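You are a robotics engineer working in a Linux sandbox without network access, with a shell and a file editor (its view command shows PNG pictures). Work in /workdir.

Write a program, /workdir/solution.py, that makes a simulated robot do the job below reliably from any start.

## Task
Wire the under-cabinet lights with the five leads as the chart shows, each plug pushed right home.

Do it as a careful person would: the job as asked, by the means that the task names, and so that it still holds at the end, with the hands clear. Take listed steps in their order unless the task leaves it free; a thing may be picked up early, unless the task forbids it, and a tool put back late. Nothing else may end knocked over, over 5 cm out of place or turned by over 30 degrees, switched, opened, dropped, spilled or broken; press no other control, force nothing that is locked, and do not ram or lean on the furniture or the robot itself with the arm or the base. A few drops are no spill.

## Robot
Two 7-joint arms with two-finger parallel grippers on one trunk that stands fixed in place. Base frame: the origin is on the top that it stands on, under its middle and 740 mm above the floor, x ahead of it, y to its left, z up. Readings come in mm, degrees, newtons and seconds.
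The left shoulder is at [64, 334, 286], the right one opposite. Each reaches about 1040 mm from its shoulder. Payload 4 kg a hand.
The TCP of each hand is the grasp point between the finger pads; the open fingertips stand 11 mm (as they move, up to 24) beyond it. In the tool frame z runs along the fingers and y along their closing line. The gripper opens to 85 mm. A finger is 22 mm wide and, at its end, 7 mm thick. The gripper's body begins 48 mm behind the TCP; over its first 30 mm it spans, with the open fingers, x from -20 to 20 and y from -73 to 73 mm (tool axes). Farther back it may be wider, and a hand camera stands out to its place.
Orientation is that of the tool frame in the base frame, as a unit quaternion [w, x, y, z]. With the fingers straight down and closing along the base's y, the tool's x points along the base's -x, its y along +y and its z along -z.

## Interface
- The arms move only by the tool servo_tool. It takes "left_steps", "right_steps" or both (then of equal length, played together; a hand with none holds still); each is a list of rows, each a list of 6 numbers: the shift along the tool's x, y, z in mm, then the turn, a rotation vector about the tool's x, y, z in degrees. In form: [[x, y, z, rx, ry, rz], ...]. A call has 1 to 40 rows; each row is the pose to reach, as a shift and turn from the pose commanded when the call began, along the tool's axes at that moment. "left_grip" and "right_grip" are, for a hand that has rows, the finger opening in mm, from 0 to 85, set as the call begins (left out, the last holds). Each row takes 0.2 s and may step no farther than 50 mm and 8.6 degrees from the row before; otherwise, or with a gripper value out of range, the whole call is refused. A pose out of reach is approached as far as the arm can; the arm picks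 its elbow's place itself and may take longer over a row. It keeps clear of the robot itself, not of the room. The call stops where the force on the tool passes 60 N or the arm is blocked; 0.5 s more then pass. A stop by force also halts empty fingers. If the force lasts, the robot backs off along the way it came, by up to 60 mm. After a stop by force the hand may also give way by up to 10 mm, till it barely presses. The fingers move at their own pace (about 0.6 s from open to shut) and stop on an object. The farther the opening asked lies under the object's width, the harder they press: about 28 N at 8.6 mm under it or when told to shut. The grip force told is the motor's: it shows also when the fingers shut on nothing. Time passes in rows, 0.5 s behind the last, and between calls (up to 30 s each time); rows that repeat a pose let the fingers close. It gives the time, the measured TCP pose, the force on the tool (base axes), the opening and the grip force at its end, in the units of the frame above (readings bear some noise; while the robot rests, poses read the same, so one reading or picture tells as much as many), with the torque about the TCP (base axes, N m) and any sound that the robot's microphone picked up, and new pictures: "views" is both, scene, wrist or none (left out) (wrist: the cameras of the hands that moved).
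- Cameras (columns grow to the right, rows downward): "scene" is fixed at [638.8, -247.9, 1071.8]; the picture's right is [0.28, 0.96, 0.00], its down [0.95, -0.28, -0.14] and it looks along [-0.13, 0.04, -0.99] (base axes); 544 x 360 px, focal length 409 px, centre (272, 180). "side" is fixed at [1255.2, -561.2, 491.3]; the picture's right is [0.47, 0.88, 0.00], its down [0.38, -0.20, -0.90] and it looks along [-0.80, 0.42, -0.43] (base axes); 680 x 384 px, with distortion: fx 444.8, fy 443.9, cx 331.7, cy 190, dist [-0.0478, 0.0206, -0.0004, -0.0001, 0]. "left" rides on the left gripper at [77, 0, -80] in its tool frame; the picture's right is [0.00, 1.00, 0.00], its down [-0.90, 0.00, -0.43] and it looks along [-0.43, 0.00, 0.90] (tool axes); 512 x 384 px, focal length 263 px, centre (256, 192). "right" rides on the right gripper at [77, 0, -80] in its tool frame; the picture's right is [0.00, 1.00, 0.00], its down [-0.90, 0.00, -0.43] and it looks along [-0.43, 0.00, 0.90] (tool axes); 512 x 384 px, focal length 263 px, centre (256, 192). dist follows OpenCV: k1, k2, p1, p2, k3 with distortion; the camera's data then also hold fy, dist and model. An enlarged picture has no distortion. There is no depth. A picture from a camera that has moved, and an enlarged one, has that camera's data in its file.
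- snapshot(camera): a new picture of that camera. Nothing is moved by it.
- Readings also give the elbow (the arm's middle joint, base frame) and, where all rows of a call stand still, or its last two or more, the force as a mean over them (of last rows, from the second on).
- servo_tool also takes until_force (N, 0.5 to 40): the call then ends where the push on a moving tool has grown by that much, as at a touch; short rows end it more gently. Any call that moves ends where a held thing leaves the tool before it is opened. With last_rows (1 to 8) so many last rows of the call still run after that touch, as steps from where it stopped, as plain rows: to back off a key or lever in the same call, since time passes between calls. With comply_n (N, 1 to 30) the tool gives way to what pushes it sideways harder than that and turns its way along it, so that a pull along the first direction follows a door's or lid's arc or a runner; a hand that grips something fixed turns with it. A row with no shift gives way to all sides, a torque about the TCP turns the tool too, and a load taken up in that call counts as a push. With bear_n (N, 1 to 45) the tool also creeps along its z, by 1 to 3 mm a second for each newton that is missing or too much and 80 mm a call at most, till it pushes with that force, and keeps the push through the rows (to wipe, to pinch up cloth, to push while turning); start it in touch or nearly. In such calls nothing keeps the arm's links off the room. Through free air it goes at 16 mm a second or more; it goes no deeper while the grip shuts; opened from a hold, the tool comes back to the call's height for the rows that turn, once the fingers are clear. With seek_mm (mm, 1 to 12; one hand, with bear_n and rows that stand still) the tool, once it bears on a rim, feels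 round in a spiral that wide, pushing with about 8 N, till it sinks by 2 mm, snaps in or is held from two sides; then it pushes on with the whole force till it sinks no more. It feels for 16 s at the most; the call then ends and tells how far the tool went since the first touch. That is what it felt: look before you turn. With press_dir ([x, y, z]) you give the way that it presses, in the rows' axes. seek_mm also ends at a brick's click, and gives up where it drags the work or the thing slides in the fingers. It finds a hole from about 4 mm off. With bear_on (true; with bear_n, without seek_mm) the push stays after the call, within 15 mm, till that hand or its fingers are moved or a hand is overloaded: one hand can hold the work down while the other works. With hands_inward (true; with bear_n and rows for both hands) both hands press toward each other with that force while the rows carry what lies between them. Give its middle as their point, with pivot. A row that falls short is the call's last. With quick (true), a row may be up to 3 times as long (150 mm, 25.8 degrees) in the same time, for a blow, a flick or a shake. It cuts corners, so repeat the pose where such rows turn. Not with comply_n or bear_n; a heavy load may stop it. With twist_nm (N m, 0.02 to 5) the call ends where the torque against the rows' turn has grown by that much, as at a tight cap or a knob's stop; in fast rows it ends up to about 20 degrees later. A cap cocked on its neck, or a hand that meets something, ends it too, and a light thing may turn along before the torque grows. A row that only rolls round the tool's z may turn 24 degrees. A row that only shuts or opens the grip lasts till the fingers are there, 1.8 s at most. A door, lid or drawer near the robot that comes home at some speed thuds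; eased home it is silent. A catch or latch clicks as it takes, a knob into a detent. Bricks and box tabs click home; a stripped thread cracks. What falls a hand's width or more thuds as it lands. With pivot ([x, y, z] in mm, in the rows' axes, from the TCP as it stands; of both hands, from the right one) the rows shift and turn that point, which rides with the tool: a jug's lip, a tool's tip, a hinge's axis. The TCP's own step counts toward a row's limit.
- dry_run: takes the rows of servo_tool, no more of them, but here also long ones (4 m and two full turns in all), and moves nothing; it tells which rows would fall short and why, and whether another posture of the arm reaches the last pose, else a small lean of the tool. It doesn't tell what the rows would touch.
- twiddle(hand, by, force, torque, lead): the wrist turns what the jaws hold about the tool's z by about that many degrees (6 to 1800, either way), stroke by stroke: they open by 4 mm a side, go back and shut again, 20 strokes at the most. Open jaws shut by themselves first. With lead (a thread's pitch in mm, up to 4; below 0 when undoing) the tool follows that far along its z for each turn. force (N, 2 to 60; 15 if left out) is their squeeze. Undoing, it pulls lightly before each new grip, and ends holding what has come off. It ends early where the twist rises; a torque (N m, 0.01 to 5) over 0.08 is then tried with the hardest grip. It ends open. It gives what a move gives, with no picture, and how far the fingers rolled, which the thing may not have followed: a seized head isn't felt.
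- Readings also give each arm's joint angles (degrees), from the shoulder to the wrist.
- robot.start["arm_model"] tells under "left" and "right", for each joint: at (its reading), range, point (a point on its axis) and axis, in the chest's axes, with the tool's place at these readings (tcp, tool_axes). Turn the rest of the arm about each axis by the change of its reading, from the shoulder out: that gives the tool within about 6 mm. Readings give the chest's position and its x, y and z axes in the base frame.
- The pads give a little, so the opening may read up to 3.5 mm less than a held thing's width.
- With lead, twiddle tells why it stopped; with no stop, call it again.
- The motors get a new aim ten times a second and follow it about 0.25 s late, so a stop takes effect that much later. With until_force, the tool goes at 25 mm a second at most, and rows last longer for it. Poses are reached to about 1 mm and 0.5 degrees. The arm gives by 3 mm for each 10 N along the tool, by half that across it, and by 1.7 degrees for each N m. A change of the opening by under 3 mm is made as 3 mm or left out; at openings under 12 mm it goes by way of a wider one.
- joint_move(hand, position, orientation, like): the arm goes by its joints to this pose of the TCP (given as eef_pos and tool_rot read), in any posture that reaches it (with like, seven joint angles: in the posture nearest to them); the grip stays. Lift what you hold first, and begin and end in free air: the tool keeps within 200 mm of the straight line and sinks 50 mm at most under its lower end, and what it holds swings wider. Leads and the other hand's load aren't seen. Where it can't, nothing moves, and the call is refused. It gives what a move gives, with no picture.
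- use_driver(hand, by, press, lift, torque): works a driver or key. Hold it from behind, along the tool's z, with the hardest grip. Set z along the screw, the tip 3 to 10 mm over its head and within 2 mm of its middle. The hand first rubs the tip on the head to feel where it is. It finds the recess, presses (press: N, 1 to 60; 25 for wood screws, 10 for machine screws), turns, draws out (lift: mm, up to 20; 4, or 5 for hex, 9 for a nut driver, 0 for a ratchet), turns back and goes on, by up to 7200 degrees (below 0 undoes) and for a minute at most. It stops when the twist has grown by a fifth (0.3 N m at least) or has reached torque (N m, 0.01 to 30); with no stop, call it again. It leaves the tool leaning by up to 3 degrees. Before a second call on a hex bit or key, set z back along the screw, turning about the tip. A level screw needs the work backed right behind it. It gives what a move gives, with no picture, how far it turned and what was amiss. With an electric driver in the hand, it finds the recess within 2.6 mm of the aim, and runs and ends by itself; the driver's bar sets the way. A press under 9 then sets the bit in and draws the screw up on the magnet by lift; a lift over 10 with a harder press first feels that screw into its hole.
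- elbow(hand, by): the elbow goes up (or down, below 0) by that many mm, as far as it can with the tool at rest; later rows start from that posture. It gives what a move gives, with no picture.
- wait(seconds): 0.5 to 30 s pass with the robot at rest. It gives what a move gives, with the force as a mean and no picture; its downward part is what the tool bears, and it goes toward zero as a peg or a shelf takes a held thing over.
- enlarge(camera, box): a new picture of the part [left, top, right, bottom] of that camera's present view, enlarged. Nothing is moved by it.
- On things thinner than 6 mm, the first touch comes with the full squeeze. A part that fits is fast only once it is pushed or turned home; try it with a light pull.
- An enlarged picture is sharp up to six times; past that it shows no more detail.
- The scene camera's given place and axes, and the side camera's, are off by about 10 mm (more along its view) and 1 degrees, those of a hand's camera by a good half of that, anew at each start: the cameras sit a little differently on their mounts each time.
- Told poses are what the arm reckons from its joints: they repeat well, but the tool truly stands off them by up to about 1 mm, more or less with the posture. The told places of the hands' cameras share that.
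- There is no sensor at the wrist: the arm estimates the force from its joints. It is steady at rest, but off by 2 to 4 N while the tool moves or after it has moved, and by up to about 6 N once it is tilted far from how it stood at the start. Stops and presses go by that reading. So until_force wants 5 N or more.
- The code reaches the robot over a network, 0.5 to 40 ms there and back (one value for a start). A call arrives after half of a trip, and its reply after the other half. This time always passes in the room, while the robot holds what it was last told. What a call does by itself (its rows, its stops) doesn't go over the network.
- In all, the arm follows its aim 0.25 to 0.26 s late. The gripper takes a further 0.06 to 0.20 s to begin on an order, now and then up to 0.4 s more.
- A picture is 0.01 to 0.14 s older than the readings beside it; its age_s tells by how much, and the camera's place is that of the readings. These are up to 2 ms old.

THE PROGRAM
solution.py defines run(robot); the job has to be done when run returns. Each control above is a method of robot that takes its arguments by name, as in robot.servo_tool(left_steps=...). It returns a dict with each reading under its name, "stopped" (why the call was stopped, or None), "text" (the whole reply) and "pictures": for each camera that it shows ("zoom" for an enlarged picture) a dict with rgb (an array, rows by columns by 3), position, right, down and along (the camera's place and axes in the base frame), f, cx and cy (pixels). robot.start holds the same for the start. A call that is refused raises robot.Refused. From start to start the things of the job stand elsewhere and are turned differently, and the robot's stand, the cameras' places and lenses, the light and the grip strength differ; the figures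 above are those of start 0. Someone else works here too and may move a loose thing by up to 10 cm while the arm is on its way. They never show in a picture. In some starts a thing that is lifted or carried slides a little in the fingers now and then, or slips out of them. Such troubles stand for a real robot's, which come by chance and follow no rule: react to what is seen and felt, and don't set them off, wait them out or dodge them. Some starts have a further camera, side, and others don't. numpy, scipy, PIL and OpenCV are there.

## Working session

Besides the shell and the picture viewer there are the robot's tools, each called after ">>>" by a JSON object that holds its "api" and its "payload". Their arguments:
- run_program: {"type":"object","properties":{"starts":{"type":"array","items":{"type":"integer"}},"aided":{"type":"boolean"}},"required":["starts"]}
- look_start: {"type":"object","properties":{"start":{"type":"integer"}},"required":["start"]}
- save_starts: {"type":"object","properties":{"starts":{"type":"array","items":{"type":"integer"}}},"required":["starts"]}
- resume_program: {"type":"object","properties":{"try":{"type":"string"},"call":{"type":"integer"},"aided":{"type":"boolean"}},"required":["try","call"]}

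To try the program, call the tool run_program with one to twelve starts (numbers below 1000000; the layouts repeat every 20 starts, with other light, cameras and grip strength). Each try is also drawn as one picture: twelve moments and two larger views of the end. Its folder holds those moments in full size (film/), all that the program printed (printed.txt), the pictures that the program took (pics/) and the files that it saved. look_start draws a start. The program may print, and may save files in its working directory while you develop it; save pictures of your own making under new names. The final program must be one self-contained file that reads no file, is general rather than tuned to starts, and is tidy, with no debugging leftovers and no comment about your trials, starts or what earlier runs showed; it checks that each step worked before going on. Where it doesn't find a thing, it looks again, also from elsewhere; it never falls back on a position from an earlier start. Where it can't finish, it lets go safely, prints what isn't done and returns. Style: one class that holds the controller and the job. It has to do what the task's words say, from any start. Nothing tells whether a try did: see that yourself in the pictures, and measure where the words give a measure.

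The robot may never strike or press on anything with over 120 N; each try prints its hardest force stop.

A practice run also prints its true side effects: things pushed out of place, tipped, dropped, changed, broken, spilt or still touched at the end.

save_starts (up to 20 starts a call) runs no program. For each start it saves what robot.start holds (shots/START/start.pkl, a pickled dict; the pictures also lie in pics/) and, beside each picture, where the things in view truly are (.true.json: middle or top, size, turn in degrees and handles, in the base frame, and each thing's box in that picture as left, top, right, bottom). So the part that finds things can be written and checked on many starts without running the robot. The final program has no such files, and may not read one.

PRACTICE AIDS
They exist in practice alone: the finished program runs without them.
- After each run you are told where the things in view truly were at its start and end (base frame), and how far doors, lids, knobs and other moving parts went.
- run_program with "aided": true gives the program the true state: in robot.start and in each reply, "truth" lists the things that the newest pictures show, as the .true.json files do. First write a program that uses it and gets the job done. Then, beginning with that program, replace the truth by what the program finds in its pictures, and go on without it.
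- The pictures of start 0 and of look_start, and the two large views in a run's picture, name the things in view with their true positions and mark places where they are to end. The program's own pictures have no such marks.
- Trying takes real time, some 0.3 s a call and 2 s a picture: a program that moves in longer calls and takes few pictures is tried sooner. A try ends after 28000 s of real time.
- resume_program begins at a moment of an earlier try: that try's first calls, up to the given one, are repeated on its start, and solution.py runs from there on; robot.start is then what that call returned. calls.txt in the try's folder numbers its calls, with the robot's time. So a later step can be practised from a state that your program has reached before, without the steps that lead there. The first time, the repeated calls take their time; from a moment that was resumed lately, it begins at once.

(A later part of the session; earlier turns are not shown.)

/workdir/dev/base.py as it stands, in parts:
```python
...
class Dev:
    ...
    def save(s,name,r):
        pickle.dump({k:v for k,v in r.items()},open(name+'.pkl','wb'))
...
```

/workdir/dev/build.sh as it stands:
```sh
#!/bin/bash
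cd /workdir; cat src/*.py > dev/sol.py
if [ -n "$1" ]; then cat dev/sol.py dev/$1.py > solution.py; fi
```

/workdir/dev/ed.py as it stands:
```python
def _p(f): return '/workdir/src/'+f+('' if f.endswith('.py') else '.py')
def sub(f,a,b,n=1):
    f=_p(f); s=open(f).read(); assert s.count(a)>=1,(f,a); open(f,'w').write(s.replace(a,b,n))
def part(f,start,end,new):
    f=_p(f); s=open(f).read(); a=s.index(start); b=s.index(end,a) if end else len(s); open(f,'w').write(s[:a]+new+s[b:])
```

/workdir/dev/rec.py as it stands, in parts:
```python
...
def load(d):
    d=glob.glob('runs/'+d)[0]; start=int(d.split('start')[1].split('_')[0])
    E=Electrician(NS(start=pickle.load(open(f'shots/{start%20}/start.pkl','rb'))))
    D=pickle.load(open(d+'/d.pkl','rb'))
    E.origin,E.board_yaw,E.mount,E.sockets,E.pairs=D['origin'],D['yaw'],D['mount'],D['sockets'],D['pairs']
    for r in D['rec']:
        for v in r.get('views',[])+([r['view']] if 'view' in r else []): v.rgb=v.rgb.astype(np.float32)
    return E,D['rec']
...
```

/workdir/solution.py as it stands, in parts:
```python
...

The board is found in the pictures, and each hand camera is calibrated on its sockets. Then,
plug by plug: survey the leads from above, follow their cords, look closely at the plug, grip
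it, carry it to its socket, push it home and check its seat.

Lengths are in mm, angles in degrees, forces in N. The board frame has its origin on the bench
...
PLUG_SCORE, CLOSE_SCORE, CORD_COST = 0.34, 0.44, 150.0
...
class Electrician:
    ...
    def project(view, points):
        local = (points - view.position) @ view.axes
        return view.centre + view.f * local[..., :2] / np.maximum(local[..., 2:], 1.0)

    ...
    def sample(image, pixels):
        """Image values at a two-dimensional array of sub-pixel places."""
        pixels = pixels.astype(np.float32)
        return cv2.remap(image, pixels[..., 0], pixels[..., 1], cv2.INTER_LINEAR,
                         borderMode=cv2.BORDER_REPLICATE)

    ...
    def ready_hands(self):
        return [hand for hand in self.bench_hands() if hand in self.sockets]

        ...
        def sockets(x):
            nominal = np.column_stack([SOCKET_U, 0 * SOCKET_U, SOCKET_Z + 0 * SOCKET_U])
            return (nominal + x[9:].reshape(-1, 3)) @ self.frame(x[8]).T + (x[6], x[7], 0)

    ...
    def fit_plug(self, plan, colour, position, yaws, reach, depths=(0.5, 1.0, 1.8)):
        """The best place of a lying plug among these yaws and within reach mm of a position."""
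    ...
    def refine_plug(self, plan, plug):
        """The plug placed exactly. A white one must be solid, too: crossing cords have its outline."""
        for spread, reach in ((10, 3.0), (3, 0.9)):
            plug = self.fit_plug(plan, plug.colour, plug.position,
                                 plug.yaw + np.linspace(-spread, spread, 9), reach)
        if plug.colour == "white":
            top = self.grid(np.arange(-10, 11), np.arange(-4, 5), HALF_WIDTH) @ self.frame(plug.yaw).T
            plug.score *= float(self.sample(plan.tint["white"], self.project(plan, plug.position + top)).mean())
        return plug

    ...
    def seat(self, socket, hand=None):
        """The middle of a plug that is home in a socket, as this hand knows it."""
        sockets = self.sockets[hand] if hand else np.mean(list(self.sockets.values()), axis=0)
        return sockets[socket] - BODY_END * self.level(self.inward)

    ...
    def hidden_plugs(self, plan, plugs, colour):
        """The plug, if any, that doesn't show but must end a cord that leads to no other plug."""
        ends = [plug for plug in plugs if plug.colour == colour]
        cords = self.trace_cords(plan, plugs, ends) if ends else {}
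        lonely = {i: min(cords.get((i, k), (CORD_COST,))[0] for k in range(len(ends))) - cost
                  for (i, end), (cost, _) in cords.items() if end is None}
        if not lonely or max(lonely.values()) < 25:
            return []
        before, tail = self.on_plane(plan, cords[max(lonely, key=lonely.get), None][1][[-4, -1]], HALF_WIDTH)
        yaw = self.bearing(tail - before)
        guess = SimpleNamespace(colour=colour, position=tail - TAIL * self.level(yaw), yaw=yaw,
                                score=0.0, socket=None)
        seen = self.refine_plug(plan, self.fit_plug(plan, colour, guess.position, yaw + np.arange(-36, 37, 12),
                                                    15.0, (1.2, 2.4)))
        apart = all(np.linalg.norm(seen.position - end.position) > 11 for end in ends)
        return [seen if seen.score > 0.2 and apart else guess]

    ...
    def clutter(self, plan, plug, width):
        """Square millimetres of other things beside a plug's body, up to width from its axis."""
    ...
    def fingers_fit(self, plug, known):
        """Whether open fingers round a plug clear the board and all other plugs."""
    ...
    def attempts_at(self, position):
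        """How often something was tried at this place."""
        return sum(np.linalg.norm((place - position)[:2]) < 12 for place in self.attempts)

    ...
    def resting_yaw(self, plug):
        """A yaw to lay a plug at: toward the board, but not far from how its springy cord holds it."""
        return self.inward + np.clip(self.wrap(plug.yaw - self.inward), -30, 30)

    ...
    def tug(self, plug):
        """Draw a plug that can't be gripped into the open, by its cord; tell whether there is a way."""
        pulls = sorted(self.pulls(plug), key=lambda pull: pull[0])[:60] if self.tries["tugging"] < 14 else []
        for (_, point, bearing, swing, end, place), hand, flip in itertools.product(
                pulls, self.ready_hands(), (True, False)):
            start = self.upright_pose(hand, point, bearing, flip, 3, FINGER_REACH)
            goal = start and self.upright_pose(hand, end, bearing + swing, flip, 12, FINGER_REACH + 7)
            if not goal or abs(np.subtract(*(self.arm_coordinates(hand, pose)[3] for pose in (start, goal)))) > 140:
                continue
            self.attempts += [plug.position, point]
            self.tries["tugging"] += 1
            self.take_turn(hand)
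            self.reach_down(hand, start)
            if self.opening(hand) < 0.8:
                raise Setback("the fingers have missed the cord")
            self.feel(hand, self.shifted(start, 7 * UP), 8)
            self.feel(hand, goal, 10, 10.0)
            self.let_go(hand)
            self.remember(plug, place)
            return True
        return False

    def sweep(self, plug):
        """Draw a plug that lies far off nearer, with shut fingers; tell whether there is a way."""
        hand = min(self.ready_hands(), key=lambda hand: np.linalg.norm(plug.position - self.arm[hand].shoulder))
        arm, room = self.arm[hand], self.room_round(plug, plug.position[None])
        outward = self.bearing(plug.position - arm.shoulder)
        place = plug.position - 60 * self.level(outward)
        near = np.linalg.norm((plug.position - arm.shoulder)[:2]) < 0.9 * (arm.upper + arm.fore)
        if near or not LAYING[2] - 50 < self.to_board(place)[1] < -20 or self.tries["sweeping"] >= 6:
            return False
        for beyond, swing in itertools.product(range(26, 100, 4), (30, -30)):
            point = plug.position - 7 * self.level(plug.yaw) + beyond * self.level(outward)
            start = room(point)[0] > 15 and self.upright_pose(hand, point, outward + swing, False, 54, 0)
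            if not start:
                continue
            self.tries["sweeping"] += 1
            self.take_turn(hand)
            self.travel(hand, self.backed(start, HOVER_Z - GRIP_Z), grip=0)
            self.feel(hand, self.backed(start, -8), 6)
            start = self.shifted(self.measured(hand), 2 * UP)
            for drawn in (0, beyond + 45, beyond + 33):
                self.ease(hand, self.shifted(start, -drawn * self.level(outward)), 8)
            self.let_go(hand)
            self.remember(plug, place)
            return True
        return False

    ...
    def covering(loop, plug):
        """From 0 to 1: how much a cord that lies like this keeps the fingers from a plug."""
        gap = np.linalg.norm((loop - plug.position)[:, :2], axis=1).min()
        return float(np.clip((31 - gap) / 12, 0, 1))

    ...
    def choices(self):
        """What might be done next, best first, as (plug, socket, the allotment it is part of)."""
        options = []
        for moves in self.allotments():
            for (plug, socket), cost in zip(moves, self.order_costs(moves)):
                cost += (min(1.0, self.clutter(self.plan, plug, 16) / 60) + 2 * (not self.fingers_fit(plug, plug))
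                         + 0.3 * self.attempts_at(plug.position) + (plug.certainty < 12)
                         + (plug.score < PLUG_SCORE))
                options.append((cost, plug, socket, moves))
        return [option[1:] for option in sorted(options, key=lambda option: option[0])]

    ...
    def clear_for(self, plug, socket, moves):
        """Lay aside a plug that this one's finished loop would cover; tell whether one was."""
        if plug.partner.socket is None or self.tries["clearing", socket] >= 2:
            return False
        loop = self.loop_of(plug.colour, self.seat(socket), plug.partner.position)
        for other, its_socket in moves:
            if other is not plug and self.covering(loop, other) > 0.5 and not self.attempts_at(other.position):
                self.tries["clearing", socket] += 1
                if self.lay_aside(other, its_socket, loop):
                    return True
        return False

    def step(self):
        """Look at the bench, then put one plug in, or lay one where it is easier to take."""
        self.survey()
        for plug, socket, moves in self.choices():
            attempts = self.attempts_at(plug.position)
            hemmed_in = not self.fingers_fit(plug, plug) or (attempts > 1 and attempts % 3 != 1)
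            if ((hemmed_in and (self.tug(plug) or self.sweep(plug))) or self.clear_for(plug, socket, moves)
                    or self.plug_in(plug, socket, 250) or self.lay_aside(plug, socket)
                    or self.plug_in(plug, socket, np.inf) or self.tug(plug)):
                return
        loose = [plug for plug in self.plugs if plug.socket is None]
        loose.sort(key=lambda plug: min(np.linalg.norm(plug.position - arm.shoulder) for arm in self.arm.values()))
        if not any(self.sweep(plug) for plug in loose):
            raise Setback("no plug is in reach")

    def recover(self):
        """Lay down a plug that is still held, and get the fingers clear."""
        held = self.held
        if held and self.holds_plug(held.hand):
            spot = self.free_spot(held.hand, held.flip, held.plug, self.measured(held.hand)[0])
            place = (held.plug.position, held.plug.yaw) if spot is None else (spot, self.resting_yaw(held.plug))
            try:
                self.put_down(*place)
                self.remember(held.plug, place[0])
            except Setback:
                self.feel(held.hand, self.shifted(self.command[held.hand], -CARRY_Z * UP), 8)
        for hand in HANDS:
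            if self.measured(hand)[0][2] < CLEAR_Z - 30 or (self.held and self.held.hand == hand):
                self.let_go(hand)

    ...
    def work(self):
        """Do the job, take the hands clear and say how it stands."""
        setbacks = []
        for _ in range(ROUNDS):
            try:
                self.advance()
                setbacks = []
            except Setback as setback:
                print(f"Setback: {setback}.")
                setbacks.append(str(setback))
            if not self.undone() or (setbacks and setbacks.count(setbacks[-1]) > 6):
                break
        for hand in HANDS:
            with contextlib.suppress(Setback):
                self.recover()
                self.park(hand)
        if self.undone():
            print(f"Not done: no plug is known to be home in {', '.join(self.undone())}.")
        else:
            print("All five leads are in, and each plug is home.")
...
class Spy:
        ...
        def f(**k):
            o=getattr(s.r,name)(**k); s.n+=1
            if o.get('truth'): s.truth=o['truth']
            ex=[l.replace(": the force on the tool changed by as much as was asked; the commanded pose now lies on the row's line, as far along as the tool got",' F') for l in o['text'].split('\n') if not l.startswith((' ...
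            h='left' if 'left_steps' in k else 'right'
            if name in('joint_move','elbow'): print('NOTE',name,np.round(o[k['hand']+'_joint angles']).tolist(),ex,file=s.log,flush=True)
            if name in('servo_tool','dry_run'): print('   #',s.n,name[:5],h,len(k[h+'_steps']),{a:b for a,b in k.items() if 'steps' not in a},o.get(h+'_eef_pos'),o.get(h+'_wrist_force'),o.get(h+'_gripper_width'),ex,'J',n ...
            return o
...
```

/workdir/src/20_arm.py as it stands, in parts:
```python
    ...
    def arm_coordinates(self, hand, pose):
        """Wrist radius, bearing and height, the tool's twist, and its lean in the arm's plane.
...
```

>>> {"api": "run_program", "payload": {"starts": [112,113,108,101,106,129,103,107,118], "aided": true}}

```text
start 112: the program ran to its end; ended at 632 s after 459 calls; force stops 0; side effects: none; picture: runs/026_start112/film.png
truly, at the start (base frame, mm): red lead middle [264.0, -368.0, 3.0]; red plug middle [243.0, -279.0, 7.0], turned -3.0 degrees; red plug middle [295.0, -282.0, 7.0], turned -3.0 degrees; black lead middle [459.0, -291.0, 3.0]; black plug middle [407.0, -216.0, 7.0], turned 18.0 degrees; black plug middle [456.0, -200.0, 7.0], turned 18.0 degrees; white lead middle [574.0, -296.0, 3.0]; white plug middle [503.0, -220.0, 7.0], turned 29.0 degrees; white plug middle [548.0, -195.0, 7.0], turned 29.0 degrees; white lead middle [669.0, -273.0, 3.0]; white plug middle [681.0, -169.0, 7.0], turned -21.0 degrees; white plug middle [729.0, -188.0, 7.0], turned -21.0 degrees; white lead middle [947.0, -260.0, 3.0]; white plug middle [871.0, -189.0, 7.0], turned 32.0 degrees; white plug middle [916.0, -161.0, 7.0], turned 32.0 degrees; wiring chart middle [421.0, 307.0, 133.0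], turned 8.0 degrees
truly, at the end (base frame, mm): red lead middle [333.0, -208.0, 18.0]; red plug middle [300.0, -122.0, 33.0], turned 0.0 degrees; red plug middle [365.0, -122.0, 33.0], turned 0.0 degrees; black lead middle [438.0, -208.0, 18.0]; black plug middle [409.0, -122.0, 33.0], turned 0.0 degrees; black plug middle [466.0, -122.0, 33.0], turned 0.0 degrees; white lead middle [616.0, -206.0, 21.0]; white plug middle [506.0, -122.0, 33.0], turned 0.0 degrees; white plug middle [725.0, -122.0, 33.0], turned 0.0 degrees; white lead middle [632.0, -221.0, 16.0]; white plug middle [596.0, -122.0, 33.0], turned 0.0 degrees; white plug middle [665.0, -122.0, 33.0], turned 0.0 degrees; white lead middle [667.0, -202.0, 23.0]; white plug middle [551.0, -122.0, 33.0], turned 0.0 degrees; white plug middle [785.0, -122.0, 33.0], turned 0.0 degrees; wiring chart middle [421.0, 307.0, 133.0], turned 8.0 degrees
All five leads are in, and each plug is home.
TRUE [(0, 1), (2, 3), (4, 8), (6, 7), (5, 9)] seated 10 t 632 cpu 28 {'put': 1}

start 113: the program ran to its end; ended at 706 s after 547 calls; force stops 0; side effects: none; picture: runs/026_start113/film.png
truly, at the start (base frame, mm): red lead middle [243.0, -299.0, 3.0]; red plug middle [242.0, -207.0, 7.0], turned -15.0 degrees; red plug middle [292.0, -221.0, 7.0], turned -15.0 degrees; black lead middle [393.0, -339.0, 4.0]; black plug middle [399.0, -248.0, 7.0], turned -21.0 degrees; black plug middle [448.0, -266.0, 7.0], turned -20.0 degrees; white lead middle [405.0, -257.0, 3.0]; white plug middle [431.0, -156.0, 7.0], turned -29.0 degrees; white plug middle [476.0, -182.0, 7.0], turned -29.0 degrees; white lead middle [708.0, -259.0, 3.0]; white plug middle [632.0, -188.0, 7.0],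 turned 32.0 degrees; white plug middle [676.0, -160.0, 7.0], turned 32.0 degrees; white lead middle [846.0, -301.0, 3.0]; white plug middle [857.0, -198.0, 7.0], turned -21.0 degrees; white plug middle [905.0, -216.0, 7.0], turned -21.0 degrees; wiring chart middle [563.0, 295.0, 133.0], turned 1.0 degrees
truly, at the end (base frame, mm): red lead middle [332.0, -208.0, 18.0]; red plug middle [300.0, -122.0, 33.0], turned 0.0 degrees; red plug middle [365.0, -122.0, 33.0], turned 0.0 degrees; black lead middle [432.0, -208.0, 18.0]; black plug middle [409.0, -122.0, 33.0], turned 0.0 degrees; black plug middle [466.0, -122.0, 33.0], turned 0.0 degrees; white lead middle [610.0, -206.0, 21.0]; white plug middle [506.0, -122.0, 33.0], turned 0.0 degrees; white plug middle [725.0, -122.0, 33.0], turned -1.0 degrees; white lead middle [632.0, -221.0, 16.0]; white plug middle [596.0, -122.0, 33.0], turned 0.0 degrees; white plug middle [665.0, -122.0, 33.0], turned 0.0 degrees; white lead middle [668.0, -202.0, 23.0]; white plug middle [551.0, -122.0, 33.0], turned 0.0 degrees; white plug middle [785.0, -122.0, 33.0], turned 0.0 degrees; wiring chart middle [563.0, 295.0, 133.0], turned 1.0 degrees
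Setback: something lies too close to the black plug.
Setback: something lies too close to the black plug.
Setback: something lies too close to the black plug.
Setback: the black plug does not lie as it seemed to.
Setback: something lies too close to the black plug.
All five leads are in, and each plug is home.
TRUE [(0, 1), (2, 3), (4, 8), (6, 7), (5, 9)] seated 10 t 706 cpu 38 {'tug': 2}

start 108: the program ran to its end; ended at 681 s after 491 calls; force stops 0; side effects: none; picture: runs/026_start108/film.png
truly, at the start (base frame, mm): red lead middle [280.0, -357.0, 3.0]; red plug middle [249.0, -271.0, 7.0], turned 3.0 degrees; red plug middle [301.0, -268.0, 7.0], turned 3.0 degrees; black lead middle [431.0, -287.0, 3.0]; black plug middle [378.0, -212.0, 7.0], turned 19.0 degrees; black plug middle [427.0, -196.0, 7.0], turned 19.0 degrees; white lead middle [579.0, -267.0, 3.0]; white plug middle [579.0, -163.0, 7.0], turned -14.0 degrees; white plug middle [629.0, -176.0, 7.0], turned -14.0 degrees; white lead middle [715.0, -274.0, 3.0]; white plug middle [719.0, -170.0, 7.0], turned -17.0 degrees; white plug middle [769.0, -186.0, 7.0], turned -17.0 degrees; white lead middle [903.0, -241.0, 3.0]; white plug middle [861.0, -146.0, 7.0], turned 10.0 degrees; white plug middle [912.0, -138.0, 7.0], turned 10.0 degrees; wiring chart middle [511.0, 313.0, 133.0], turned 4.0 degrees
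truly, at the end (base frame, mm): red lead middle [332.0, -208.0, 18.0]; red plug middle [300.0, -122.0, 33.0], turned 0.0 degrees; red plug middle [365.0, -122.0, 33.0], turned 0.0 degrees; black lead middle [438.0, -208.0, 18.0]; black plug middle [409.0, -122.0, 33.0], turned 0.0 degrees; black plug middle [466.0, -122.0, 33.0], turned 0.0 degrees; white lead middle [634.0, -210.0, 24.0]; white plug middle [596.0, -122.0, 33.0], turned 0.0 degrees; white plug middle [665.0, -122.0, 33.0], turned 0.0 degrees; white lead middle [618.0, -206.0, 40.0]; white plug middle [506.0, -122.0, 33.0], turned 0.0 degrees; white plug middle [725.0, -122.0, 33.0], turned -1.0 degrees; white lead middle [673.0, -171.0, 32.0]; white plug middle [785.0, -122.0, 33.0], turned 0.0 degrees; white plug middle [551.0, -122.0, 33.0], turned 0.0 degrees; wiring chart middle [511.0, 313.0, 133.0], turned 4.0 degrees
All five leads are in, and each plug is home.
TRUE [(0, 1), (2, 3), (6, 7), (4, 8), (5, 9)] seated 10 t 681 cpu 31 {'tug': 4, 'sweep': 2}

start 101: the program ran to its end; ended at 567 s after 436 calls; force stops 0; side effects: none; picture: runs/026_start101/film.png
truly, at the start (base frame, mm): red lead middle [290.0, -267.0, 3.0]; red plug middle [237.0, -193.0, 7.0], turned 19.0 degrees; red plug middle [287.0, -176.0, 7.0], turned 19.0 degrees; black lead middle [366.0, -289.0, 3.0]; black plug middle [377.0, -198.0, 7.0], turned -23.0 degrees; black plug middle [425.0, -219.0, 7.0], turned -23.0 degrees; white lead middle [634.0, -259.0, 3.0]; white plug middle [566.0, -180.0, 7.0], turned 25.0 degrees; white plug middle [613.0, -157.0, 7.0], turned 25.0 degrees; white lead middle [666.0, -288.0, 4.0]; white plug middle [663.0, -182.0, 7.0], turned -12.0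 degrees; white plug middle [714.0, -197.0, 7.0], turned -14.0 degrees; white lead middle [899.0, -340.0, 3.0]; white plug middle [833.0, -259.0, 7.0], turned 24.0 degrees; white plug middle [881.0, -237.0, 7.0], turned 24.0 degrees; wiring chart middle [488.0, 330.0, 133.0], turned -1.0 degrees
truly, at the end (base frame, mm): red lead middle [333.0, -208.0, 18.0]; red plug middle [300.0, -122.0, 33.0], turned 0.0 degrees; red plug middle [365.0, -122.0, 33.0], turned 0.0 degrees; black lead middle [438.0, -208.0, 18.0]; black plug middle [409.0, -122.0, 33.0], turned 0.0 degrees; black plug middle [466.0, -122.0, 33.0], turned 0.0 degrees; white lead middle [632.0, -221.0, 16.0]; white plug middle [596.0, -122.0, 33.0], turned 0.0 degrees; white plug middle [665.0, -122.0, 33.0], turned 0.0 degrees; white lead middle [615.0, -206.0, 21.0]; white plug middle [506.0, -122.0, 33.0], turned 1.0 degrees; white plug middle [725.0, -122.0, 33.0], turned 0.0 degrees; white lead middle [667.0, -202.0, 23.0]; white plug middle [551.0, -122.0, 33.0], turned 0.0 degrees; white plug middle [785.0, -122.0, 33.0], turned 0.0 degrees; wiring chart middle [488.0, 330.0, 133.0], turned -1.0 degrees
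All five leads are in, and each plug is home.
TRUE [(0, 1), (2, 3), (6, 7), (4, 8), (5, 9)] seated 10 t 567 cpu 27 {}

start 106: the program ran to its end; ended at 645 s after 467 calls; force stops 0; side effects: none; picture: runs/026_start106/film.png
truly, at the start (base frame, mm): red lead middle [745.0, -302.0, 3.0]; red plug middle [680.0, -366.0, 7.0], turned 118.0 degrees; red plug middle [656.0, -320.0, 7.0], turned 118.0 degrees; black lead middle [655.0, -184.0, 3.0]; black plug middle [598.0, -256.0, 7.0], turned 125.0 degrees; black plug middle [568.0, -213.0, 7.0], turned 125.0 degrees; white lead middle [524.0, -38.0, 3.0]; white plug middle [472.0, -129.0, 7.0], turned 136.0 degrees; white plug middle [435.0, -92.0, 7.0], turned 136.0 degrees; white lead middle [427.0, 63.0, 3.0]; white plug middle [361.0, -17.0, 7.0], turned 125.0 degrees; white plug middle [331.0, 26.0, 7.0], turned 125.0 degrees; white lead middle [269.0, 179.0, 3.0]; white plug middle [245.0, 78.0, 7.0], turned 152.0 degrees; white plug middle [199.0, 102.0, 7.0], turned 152.0 degrees
truly, at the end (base frame, mm): red lead middle [619.0, -254.0, 17.0]; red plug middle [581.0, -338.0, 33.0], turned 135.0 degrees; red plug middle [536.0, -292.0, 33.0], turned 135.0 degrees; black lead middle [545.0, -179.0, 18.0]; black plug middle [504.0, -261.0, 33.0], turned 135.0 degrees; black plug middle [464.0, -220.0, 33.0], turned 135.0 degrees; white lead middle [418.0, -56.0, 20.0]; white plug middle [436.0, -192.0, 33.0], turned 135.0 degrees; white plug middle [281.0, -37.0, 33.0], turned 135.0 degrees; white lead middle [418.0, -36.0, 14.0]; white plug middle [372.0, -128.0, 33.0], turned 135.0 degrees; white plug middle [323.0, -80.0, 33.0], turned 135.0 degrees; white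 lead middle [378.0, -22.0, 22.0]; white plug middle [404.0, -160.0, 33.0], turned 135.0 degrees; white plug middle [239.0, 5.0, 33.0], turned 135.0 degrees; wiring chart middle [233.0, -572.0, 133.0], turned 140.0 degrees
All five leads are in, and each plug is home.
TRUE [(0, 1), (2, 3), (4, 8), (6, 7), (5, 9)] seated 10 t 645 cpu 29 {'put': 1}

start 129: the program ran to its end; ended at 591 s after 436 calls; force stops 0; side effects: none; picture: runs/026_start129/film.png
truly, at the start (base frame, mm): red lead middle [197.0, -273.0, 3.0]; red plug middle [199.0, -181.0, 7.0], turned -18.0 degrees; red plug middle [249.0, -197.0, 7.0], turned -18.0 degrees; black lead middle [374.0, -288.0, 3.0]; black plug middle [323.0, -212.0, 7.0], turned 17.0 degrees; black plug middle [372.0, -196.0, 7.0], turned 17.0 degrees; white lead middle [521.0, -299.0, 3.0]; white plug middle [495.0, -198.0, 7.0], turned 0.0 degrees; white plug middle [547.0, -199.0, 7.0], turned 0.0 degrees; white lead middle [695.0, -260.0, 3.0]; white plug middle [663.0, -161.0, 7.0], turned 3.0 degrees; white plug middle [715.0, -158.0, 7.0], turned 3.0 degrees; white lead middle [794.0, -285.0, 3.0]; white plug middle [759.0, -186.0, 7.0], turned 5.0 degrees; white plug middle [811.0, -182.0, 7.0], turned 5.0 degrees; wiring chart middle [525.0, 311.0, 133.0], turned -3.0 degrees
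truly, at the end (base frame, mm): red lead middle [283.0, -208.0, 18.0]; red plug middle [250.0, -122.0, 33.0], turned 0.0 degrees; red plug middle [315.0, -122.0, 33.0], turned 0.0 degrees; black lead middle [388.0, -208.0, 18.0]; black plug middle [359.0, -122.0, 33.0], turned 0.0 degrees; black plug middle [416.0, -122.0, 33.0], turned 0.0 degrees; white lead middle [580.0, -221.0, 16.0]; white plug middle [546.0, -122.0, 33.0], turned 0.0 degrees; white plug middle [615.0, -122.0, 33.0], turned 0.0 degrees; white lead middle [565.0, -206.0, 21.0]; white plug middle [456.0, -122.0, 33.0], turned 0.0 degrees; white plug middle [675.0, -122.0, 33.0], turned 0.0 degrees; white lead middle [617.0, -202.0, 23.0]; white plug middle [501.0, -122.0, 33.0], turned 0.0 degrees; white plug middle [735.0, -122.0, 33.0], turned 0.0 degrees; wiring chart middle [525.0, 311.0, 133.0], turned -3.0 degrees
All five leads are in, and each plug is home.
TRUE [(0, 1), (2, 3), (6, 7), (4, 8), (5, 9)] seated 10 t 590 cpu 27 {}

start 103: the program ran to its end; ended at 620 s after 468 calls; force stops 0; side effects: none; picture: runs/026_start103/film.png
truly, at the start (base frame, mm): red lead middle [753.0, 323.0, 3.0]; red plug middle [745.0, 232.0, 7.0], turned 158.0 degrees; red plug middle [697.0, 252.0, 7.0], turned 158.0 degrees; black lead middle [532.0, 314.0, 3.0]; black plug middle [569.0, 230.0, 7.0], turned -173.0 degrees; black plug middle [518.0, 223.0, 7.0], turned -172.0 degrees; white lead middle [508.0, 254.0, 4.0]; white plug middle [523.0, 150.0, 7.0], turned 173.0 degrees; white plug middle [471.0, 157.0, 7.0], turned 173.0 degrees; white lead middle [274.0, 263.0, 3.0]; white plug middle [327.0, 177.0, 7.0], turned -157.0 degrees; white plug middle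 [279.0, 157.0, 7.0], turned -157.0 degrees; white lead middle [214.0, 357.0, 3.0]; white plug middle [232.0, 254.0, 7.0], turned 175.0 degrees; white plug middle [180.0, 259.0, 7.0], turned 175.0 degrees; wiring chart middle [602.0, -296.0, 133.0], turned -178.0 degrees
truly, at the end (base frame, mm): red lead middle [668.0, 208.0, 18.0]; red plug middle [700.0, 122.0, 33.0], turned 180.0 degrees; red plug middle [635.0, 122.0, 33.0], turned 180.0 degrees; black lead middle [563.0, 208.0, 17.0]; black plug middle [591.0, 122.0, 33.0], turned 180.0 degrees; black plug middle [534.0, 122.0, 33.0], turned -180.0 degrees; white lead middle [385.0, 206.0, 21.0]; white plug middle [494.0, 122.0, 33.0], turned -179.0 degrees; white plug middle [275.0, 122.0, 33.0], turned 179.0 degrees; white lead middle [381.0, 220.0, 16.0]; white plug middle [404.0, 122.0, 33.0], turned 180.0 degrees; white plug middle [335.0, 122.0, 33.0], turned 180.0 degrees; white lead middle [333.0, 202.0, 23.0]; white plug middle [449.0, 122.0, 33.0], turned -180.0 degrees; white plug middle [215.0, 122.0, 33.0], turned 180.0 degrees; wiring chart middle [602.0, -296.0, 133.0], turned -178.0 degrees
Setback: something lies too close to the black plug.
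All five leads are in, and each plug is home.
TRUE [(0, 1), (2, 3), (4, 8), (6, 7), (5, 9)] seated 10 t 620 cpu 29 {'tug': 1}

start 107: the program ran to its end; ended at 577 s after 434 calls; force stops 0; side effects: none; picture: runs/026_start107/film.png
truly, at the start (base frame, mm): red lead middle [662.0, 348.0, 3.0]; red plug middle [718.0, 277.0, 7.0], turned -158.0 degrees; red plug middle [670.0, 257.0, 7.0], turned -158.0 degrees; black lead middle [514.0, 266.0, 3.0]; black plug middle [578.0, 200.0, 7.0], turned -153.0 degrees; black plug middle [531.0, 176.0, 7.0], turned -153.0 degrees; white lead middle [374.0, 260.0, 3.0]; white plug middle [449.0, 189.0, 7.0], turned -148.0 degrees; white plug middle [405.0, 161.0, 7.0], turned -148.0 degrees; white lead middle [250.0, 299.0, 5.0]; white plug middle [305.0, 209.0, 7.0], turned -161.0 degrees; white plug middle [262.0, 199.0, 7.0], turned -158.0 degrees; white lead middle [227.0, 294.0, 4.0]; white plug middle [198.0, 194.0, 7.0], turned 148.0 degrees; white plug middle [153.0, 222.0, 7.0], turned 152.0 degrees
truly, at the end (base frame, mm): red lead middle [668.0, 208.0, 18.0]; red plug middle [700.0, 122.0, 33.0], turned 180.0 degrees; red plug middle [635.0, 122.0, 33.0], turned 180.0 degrees; black lead middle [562.0, 208.0, 18.0]; black plug middle [591.0, 122.0, 33.0], turned 180.0 degrees; black plug middle [534.0, 122.0, 33.0], turned 180.0 degrees; white lead middle [369.0, 220.0, 15.0]; white plug middle [404.0, 122.0, 33.0], turned 180.0 degrees; white plug middle [335.0, 122.0, 33.0], turned 180.0 degrees; white lead middle [390.0, 184.0, 25.0]; white plug middle [494.0, 122.0, 33.0], turned -180.0 degrees; white plug middle [275.0, 122.0, 33.0], turned 179.0 degrees; white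 lead middle [336.0, 191.0, 27.0]; white plug middle [449.0, 122.0, 33.0], turned -180.0 degrees; white plug middle [215.0, 122.0, 33.0], turned 180.0 degrees; wiring chart middle [598.0, -283.0, 133.0], turned 179.0 degrees
All five leads are in, and each plug is home.
TRUE [(0, 1), (2, 3), (6, 7), (4, 8), (5, 9)] seated 10 t 577 cpu 29 {}

start 118: the program ran to its end; ended at 592 s after 437 calls; force stops 0; side effects: none; picture: runs/026_start118/film.png
truly, at the start (base frame, mm): red lead middle [769.0, 342.0, 3.0]; red plug middle [783.0, 251.0, 7.0], turned 172.0 degrees; red plug middle [732.0, 258.0, 7.0], turned 172.0 degrees; black lead middle [511.0, 296.0, 3.0]; black plug middle [577.0, 233.0, 7.0], turned -150.0 degrees; black plug middle [532.0, 207.0, 7.0], turned -150.0 degrees; white lead middle [417.0, 289.0, 3.0]; white plug middle [452.0, 191.0, 7.0], turned -175.0 degrees; white plug middle [401.0, 186.0, 7.0], turned -175.0 degrees; white lead middle [282.0, 259.0, 3.0]; white plug middle [287.0, 156.0, 7.0], turned 168.0 degrees; white plug middle [236.0, 166.0, 7.0], turned 168.0 degrees; white lead middle [164.0, 330.0, 3.0]; white plug middle [176.0, 226.0, 7.0], turned 172.0 degrees; white plug middle [124.0, 234.0, 7.0], turned 172.0 degrees; wiring chart middle [593.0, -312.0, 133.0], turned 180.0 degrees
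truly, at the end (base frame, mm): red lead middle [668.0, 208.0, 17.0]; red plug middle [700.0, 122.0, 33.0], turned 180.0 degrees; red plug middle [635.0, 122.0, 33.0], turned -180.0 degrees; black lead middle [562.0, 208.0, 18.0]; black plug middle [591.0, 122.0, 33.0], turned 180.0 degrees; black plug middle [534.0, 122.0, 33.0], turned 180.0 degrees; white lead middle [371.0, 221.0, 16.0]; white plug middle [404.0, 122.0, 33.0], turned 180.0 degrees; white plug middle [335.0, 122.0, 33.0], turned 180.0 degrees; white lead middle [385.0, 206.0, 21.0]; white plug middle [494.0, 122.0, 33.0], turned -180.0 degrees; white plug middle [275.0, 122.0, 33.0], turned 180.0 degrees; white lead middle [333.0, 202.0, 23.0]; white plug middle [449.0, 122.0, 33.0], turned -180.0 degrees; white plug middle [215.0, 122.0, 33.0], turned 180.0 degrees; wiring chart middle [593.0, -312.0, 133.0], turned 180.0 degrees
All five leads are in, and each plug is home.
TRUE [(0, 1), (2, 3), (6, 7), (4, 8), (5, 9)] seated 10 t 592 cpu 27 {}
```

```bash
cd /workdir && python3 dev/anom.py '026*' | cut -c1-220 | head -80; ls; ls v | head -50
```

```text
== runs/026_start101
== runs/026_start103
  PICK left white [229, -47] flip False > 8
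      HAND 202 pre true-model [-0.5 -0.7 -0.3] dyaw 0 tilt 93 w 12.9
  PICK left black [246, -102] flip False
      HOVER 229 left black [246, -102] -15 score 0.84 err [ 1.   0.6 -0.5] 0 tilt 90 clutter 28 47
      SETBACK 229 something lies too close to the black plug
      TUG 407 black [243, -97] True [217, -112]
== runs/026_start106
  
      NOTE joint_move [31.0, 19.0, 0.0, 70.0, 0.0, 91.0, 0.0] []
  PICK left white [279, -73] flip False
      PUT [252, -72]
      GAP 0 1.9
== runs/026_start107
== runs/026_start108
      TUG 342 white [562, -34] False 
      TUG 342 white [613, -25] False 
      TUG sweep 352 white [562, -34] True
      TUG 360 white [503, -68] False 
      TUG sweep 368 white [503, -68] True
      TUG 385 white [452, -109] True [479, -125]
== runs/026_start112
  
      NOTE joint_move [9.0, 19.0, 1.0, 70.0, -0.0, 91.0, 0.0] []
  PICK right white [572, -77] flip False
      PUT [492, -72]
== runs/026_start113
  PICK right black [247, -100] flip False
      HOVER 230 right black [248, -102] -22 score 0.47 err [ 0.5 -1.  -2.5] 0 tilt 78 clutter 18 51
      SETBACK 230 something lies too close to the black plug
  PICK right black [261, -108] flip False
      HOVER 244 right black [261, -110] -6 score 0.70 err [-0.5  0.  -0.5] 1 tilt 90 clutter 65 152
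      SETBACK 244 something lies too close to the black plug
      SURVEY 331 looks 1 pairs ok True margin 9999 min score 0.43 err 9
  PICK right black [265, -88] flip False
      HOVER 334 right black [266, -90] -33 score 0.44 err [ 0.6 -1.  -2.5] -1 tilt 75 clutter 67 119
      SETBACK 334 something lies too close to the black plug
      SURVEY 345 looks 1 pairs ok True margin 9999 min score 0.43 err 9
  PICK right black [279, -93] flip False
      HOVER 349 right black [277, -92] -134 score 0.27 err [-9.7  5.2 -0.5] -120 tilt 90 clutter 78 162
      SETBACK 349 the black plug does not lie as it seemed to
      SURVEY 369 looks 2 pairs ok True margin 9999 min score 0.36 err 7
  PICK right white [485, -103] flip True > 9
      HAND 383 pre true-model [ 0.3 -0.4 -2.1] dyaw 0 tilt 90 w 12.9
      TUG 418 black [266, -88] True [241, -125]
  PICK right black [272, -115] flip False
      HOVER 466 right black [272, -117] -12 score 0.75 err [-0.6 -0.4 -0.5] 0 tilt 90 clutter 33 52
      SETBACK 466 something lies too close to the black plug
      TUG 485 black [272, -115] True [261, -151]
== runs/026_start118
== runs/026_start129
dev
pics
runs
set
shots
solution.py
src
src_v14
src_v20
start0
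v
a.png
b.png
cand.pkl
sc0.png
sc1.png
sc2.png
sc3.png
sd0.png
sd1.png
sd2.png
sd3.png
```

View /workdir/runs/026_start108/film.png

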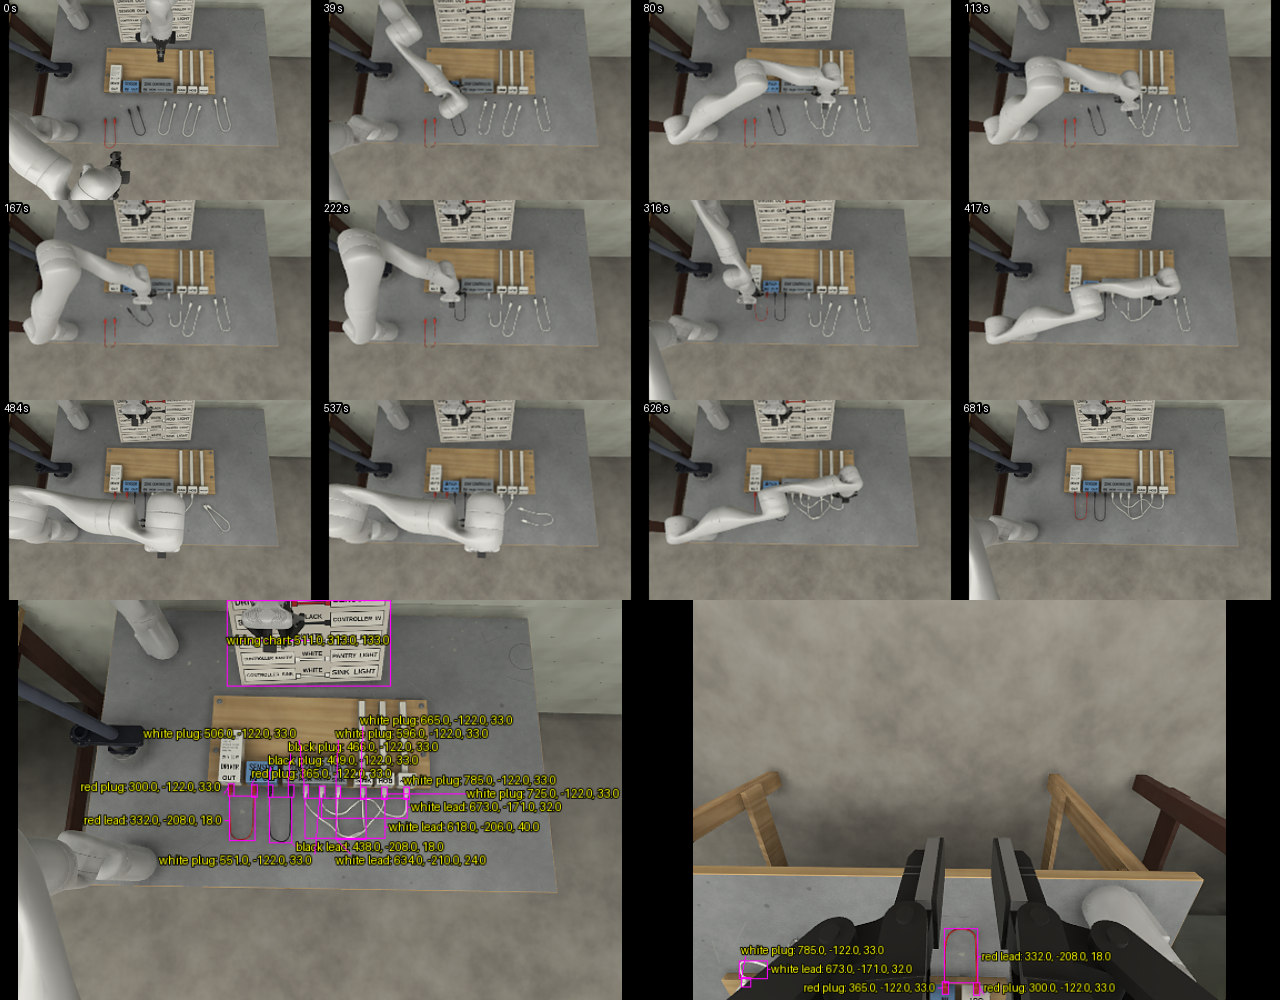

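```bash
cd /workdir && ls pics runs | head -60; python3 -c "
from PIL import Image
im=Image.open('start0/pics/000_side.png'); print(im.size)
im.resize((1360,768),Image.LANCZOS).save('v/a.png')"
```

```text
pics:

runs:
002_start3
003_start0
004_start0
005_start0
006_start0
007_start4
007_start6
007_start7
007_start9
008_start20
008_start21
008_start22
008_start23
008_start24
008_start25
008_start26
008_start27
008_start28
008_start29
009_start30
009_start31
009_start32
009_start33
009_start34
009_start35
009_start36
009_start37
009_start38
009_start39
010_start29
011_start24
011_start29
012_start40
012_start41
012_start42
012_start43
012_start45
012_start47
013_start42
014_start41
014_start42
014_start43
014_start45
014_start57
014_start59
015_start45
016_start45
017_start41
017_start42
017_start45
017_start48
017_start57
017_start59
018_start44
018_start46
018_start48
018_start49
(680, 384)
```

View /workdir/v/a.png

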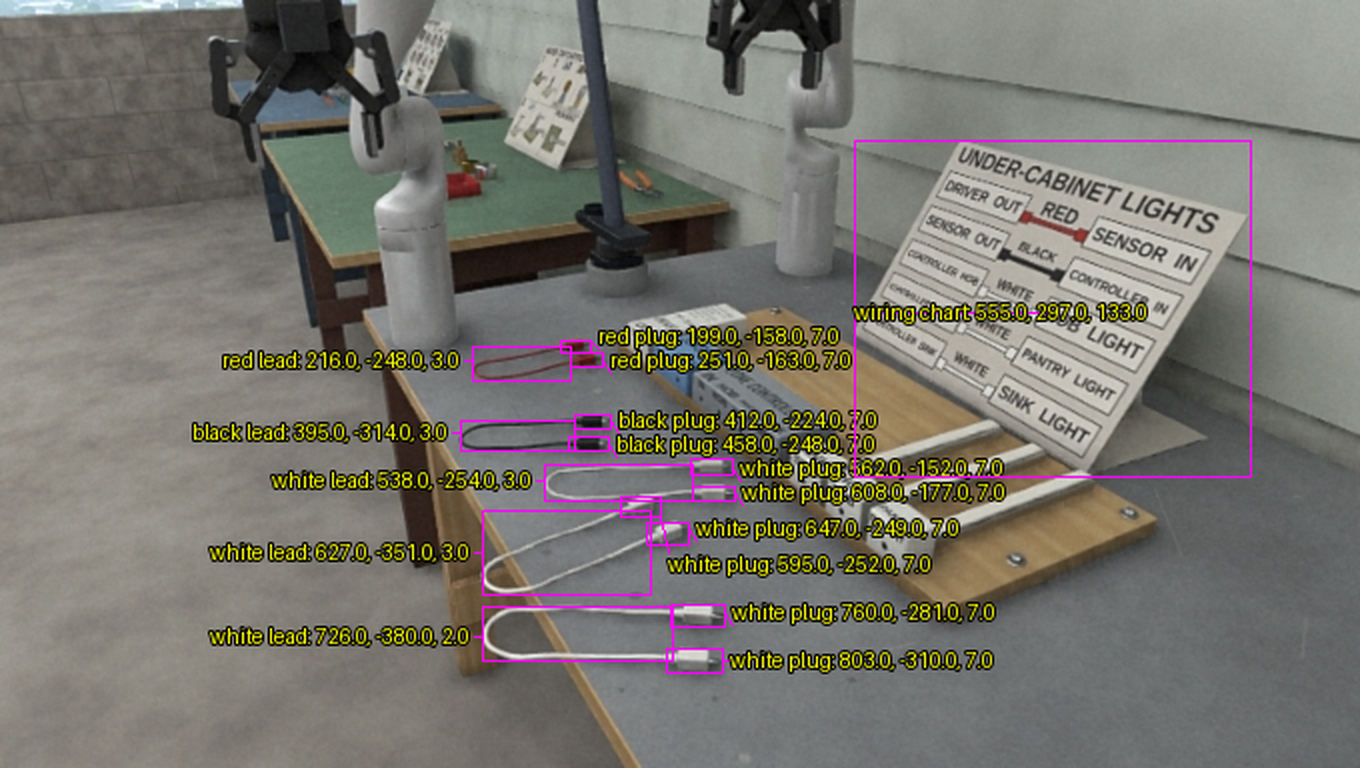

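```bash
cd /workdir && dev/build.sh x_final && awk 'length>110{print FILENAME": "FNR": "length}' src/*.py; python3 -m pyflakes solution.py 2>&1 | head; python3 -m pycodestyle --max-line-length=120 solution.py 2>&1 | head -20
python3 - <<'E'
import ast,re
s=open('solution.py').read(); t=ast.parse(s)
names=[]
for n in t.body:
    if isinstance(n,ast.Assign):
        for x in ast.walk(n.targets[0]):
            if isinstance(x,ast.Name): names.append(x.id)
    if isinstance(n,ast.ClassDef):
        names+= [f.name for f in n.body if isinstance(f,ast.FunctionDef)]
for n in names:
    c=len(re.findall(r'\b'+n+r'\b',s))
    if c<2: print('unused',n)
L=s.split('\n')
for i,l in enumerate(L):
    if l.strip().startswith('# -----') and (L[i-1].strip() or L[i+1].strip() or not L[i-2].strip()): print('section spacing',i+1)
    if l!=l.rstrip(): print('trailing',i+1)
print(len(L))
print(re.findall(r'self\.(\w+)\s*=',s).__len__())
attrs=set(re.findall(r'self\.(\w+)',s))
for a in sorted(attrs):
    if len(re.findall(r'\.'+a+r'\b',s))<2 and a not in names: print('attr once',a)
E
grep -n -i -E "trial|start [0-9]|run [0-9]|earlier run|debug|truth|open\(|pickle" solution.py
```

```text
src/50_plugs.py: 127: 112
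src/55_cords.py: 103: 111
src/75_room.py: 102: 116
src/75_room.py: 119: 112
src/80_job.py: 73: 114
src/80_job.py: 123: 111
src/80_job.py: 140: 115
src/80_job.py: 149: 112
python3.13: No module named pyflakes
python3.13: No module named pycodestyle
unused __init__
section spacing 373
1699
27
```

```bash
cd /workdir && ls shots | wc -l && python3 - <<'E'
import pickle,glob,json,collections,numpy as np
C=collections.Counter()
for f in sorted(glob.glob('shots/*/start.pkl')):
    s=pickle.load(open(f,'rb'))
    for k,p in s['pictures'].items():
        C[k,p['rgb'].shape,'dist' in p and p['dist'] is not None,p.get('model')]+=1
for k in sorted(C,key=str): print(k,C[k])
C=collections.Counter()
for f in sorted(glob.glob('runs/*/d.pkl')):
    try:
        d=pickle.load(open(f,'rb'))
        for k,p in d['start']['pictures'].items(): C[k,p['rgb'].shape,'dist' in p,round(p['f'],-1)]+=1
    except Exception as e: pass
for k in sorted(C,key=str): print(k,C[k])
E
```

```text
20
('left', (384, 512, 3), False, None) 20
('right', (384, 512, 3), False, None) 20
('scene', (360, 544, 3), False, None) 20
('side', (384, 680, 3), True, 'radial') 20
('left', (384, 512, 3), False, 260.0) 44
('right', (384, 512, 3), False, 260.0) 44
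```

```bash
cd /workdir && cp -r src src_v26 && PYTHONPATH=dev python3 - <<'E'
from ed import *
s=open('src/20_arm.py').read().rstrip('\n')+'\n\n'; open('src/20_arm.py','w').write(s)
sub('50_plugs','''            plug.score *= float(self.sample(plan.tint["white"], self.project(plan, plug.position + top)).mean())
''','''            pixels = self.project(plan, plug.position + top)
            plug.score *= float(self.sample(plan.tint["white"], pixels).mean())
''')
sub('55_cords','''        seen = self.refine_plug(plan, self.fit_plug(plan, colour, guess.position, yaw + np.arange(-36, 37, 12),
                                                    15.0, (1.2, 2.4)))
''','''        seen = self.fit_plug(plan, colour, guess.position, yaw + np.arange(-36, 37, 12), 15.0, (1.2, 2.4))
        seen = self.refine_plug(plan, seen)
''')
sub('75_room','''            if not goal or abs(np.subtract(*(self.arm_coordinates(hand, pose)[3] for pose in (start, goal)))) > 140:
                continue
''','''            if not goal or np.ptp([self.arm_coordinates(hand, pose)[3] for pose in (start, goal)]) > 140:
                continue
''')
sub('75_room','''        hand = min(self.ready_hands(), key=lambda hand: np.linalg.norm(plug.position - self.arm[hand].shoulder))
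''','''        hand = self.nearest_hand(plug)
''')
sub('75_room','''    def sweep(self, plug):
''','''    def distance(self, hand, plug):
        return np.linalg.norm(plug.position - self.arm[hand].shoulder)

    def nearest_hand(self, plug):
        return min(self.ready_hands(), key=lambda hand: self.distance(hand, plug))

    def sweep(self, plug):
''')
sub('80_job','''        loose.sort(key=lambda plug: min(np.linalg.norm(plug.position - arm.shoulder) for arm in self.arm.values()))
''','''        loose.sort(key=lambda plug: self.distance(self.nearest_hand(plug), plug))
''')
sub('80_job','''                cost += (min(1.0, self.clutter(self.plan, plug, 16) / 60) + 2 * (not self.fingers_fit(plug, plug))
                         + 0.3 * self.attempts_at(plug.position) + (plug.certainty < 12)
                         + (plug.score < PLUG_SCORE))
''','''                cost += (min(1.0, self.clutter(self.plan, plug, 16) / 60)
                         + 2 * (not self.fingers_fit(plug, plug)) + 0.3 * self.attempts_at(plug.position)
                         + (plug.certainty < 12) + (plug.score < PLUG_SCORE))
''')
sub('80_job','''            if other is not plug and self.covering(loop, other) > 0.5 and not self.attempts_at(other.position):
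''','''            covered = other is not plug and self.covering(loop, other) > 0.5
            if covered and not self.attempts_at(other.position):
''')
sub('80_job','''            place = (held.plug.position, held.plug.yaw) if spot is None else (spot, self.resting_yaw(held.plug))
''','''            place = ((held.plug.position, held.plug.yaw) if spot is None
                     else (spot, self.resting_yaw(held.plug)))
''')
sub('80_job','''            except Setback as setback:
                print''','''            except (Setback, self.robot.Refused) as setback:
                print''')
sub('00_head','''The board is found in the pictures, and each hand camera is calibrated on its sockets. Then,
plug by plug: survey the leads from above, follow their cords, look closely at the plug, grip
it, carry it to its socket, push it home and check its seat.
''','''The chart joins the driver to the sensor in red, the sensor to the controller in black, and
each zone of the controller in white to the light of the same name.

The board is found in the pictures, each hand camera is calibrated on its sockets, and the
names over the sockets are matched. Then, plug by plug: survey the leads from above, follow
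their cords, look closely at the plug, grip it, carry it to its socket, push it home and check
its seat.
''')
E
dev/build.sh x_final && awk 'length>110{print FILENAME": "FNR": "length}' solution.py; python3 -c "import solution; print('ok')"; tail -12 solution.py; diff -r src src_v26 | grep -c '^[<>]'
```

```text
ok
        for hand in HANDS:
            with contextlib.suppress(Setback):
                self.recover()
                self.park(hand)
        if self.undone():
            print(f"Not done: no plug is known to be home in {', '.join(self.undone())}.")
        else:
            print("All five leads are in, and each plug is home.")


def run(robot):
    Electrician(robot).work()
44
```

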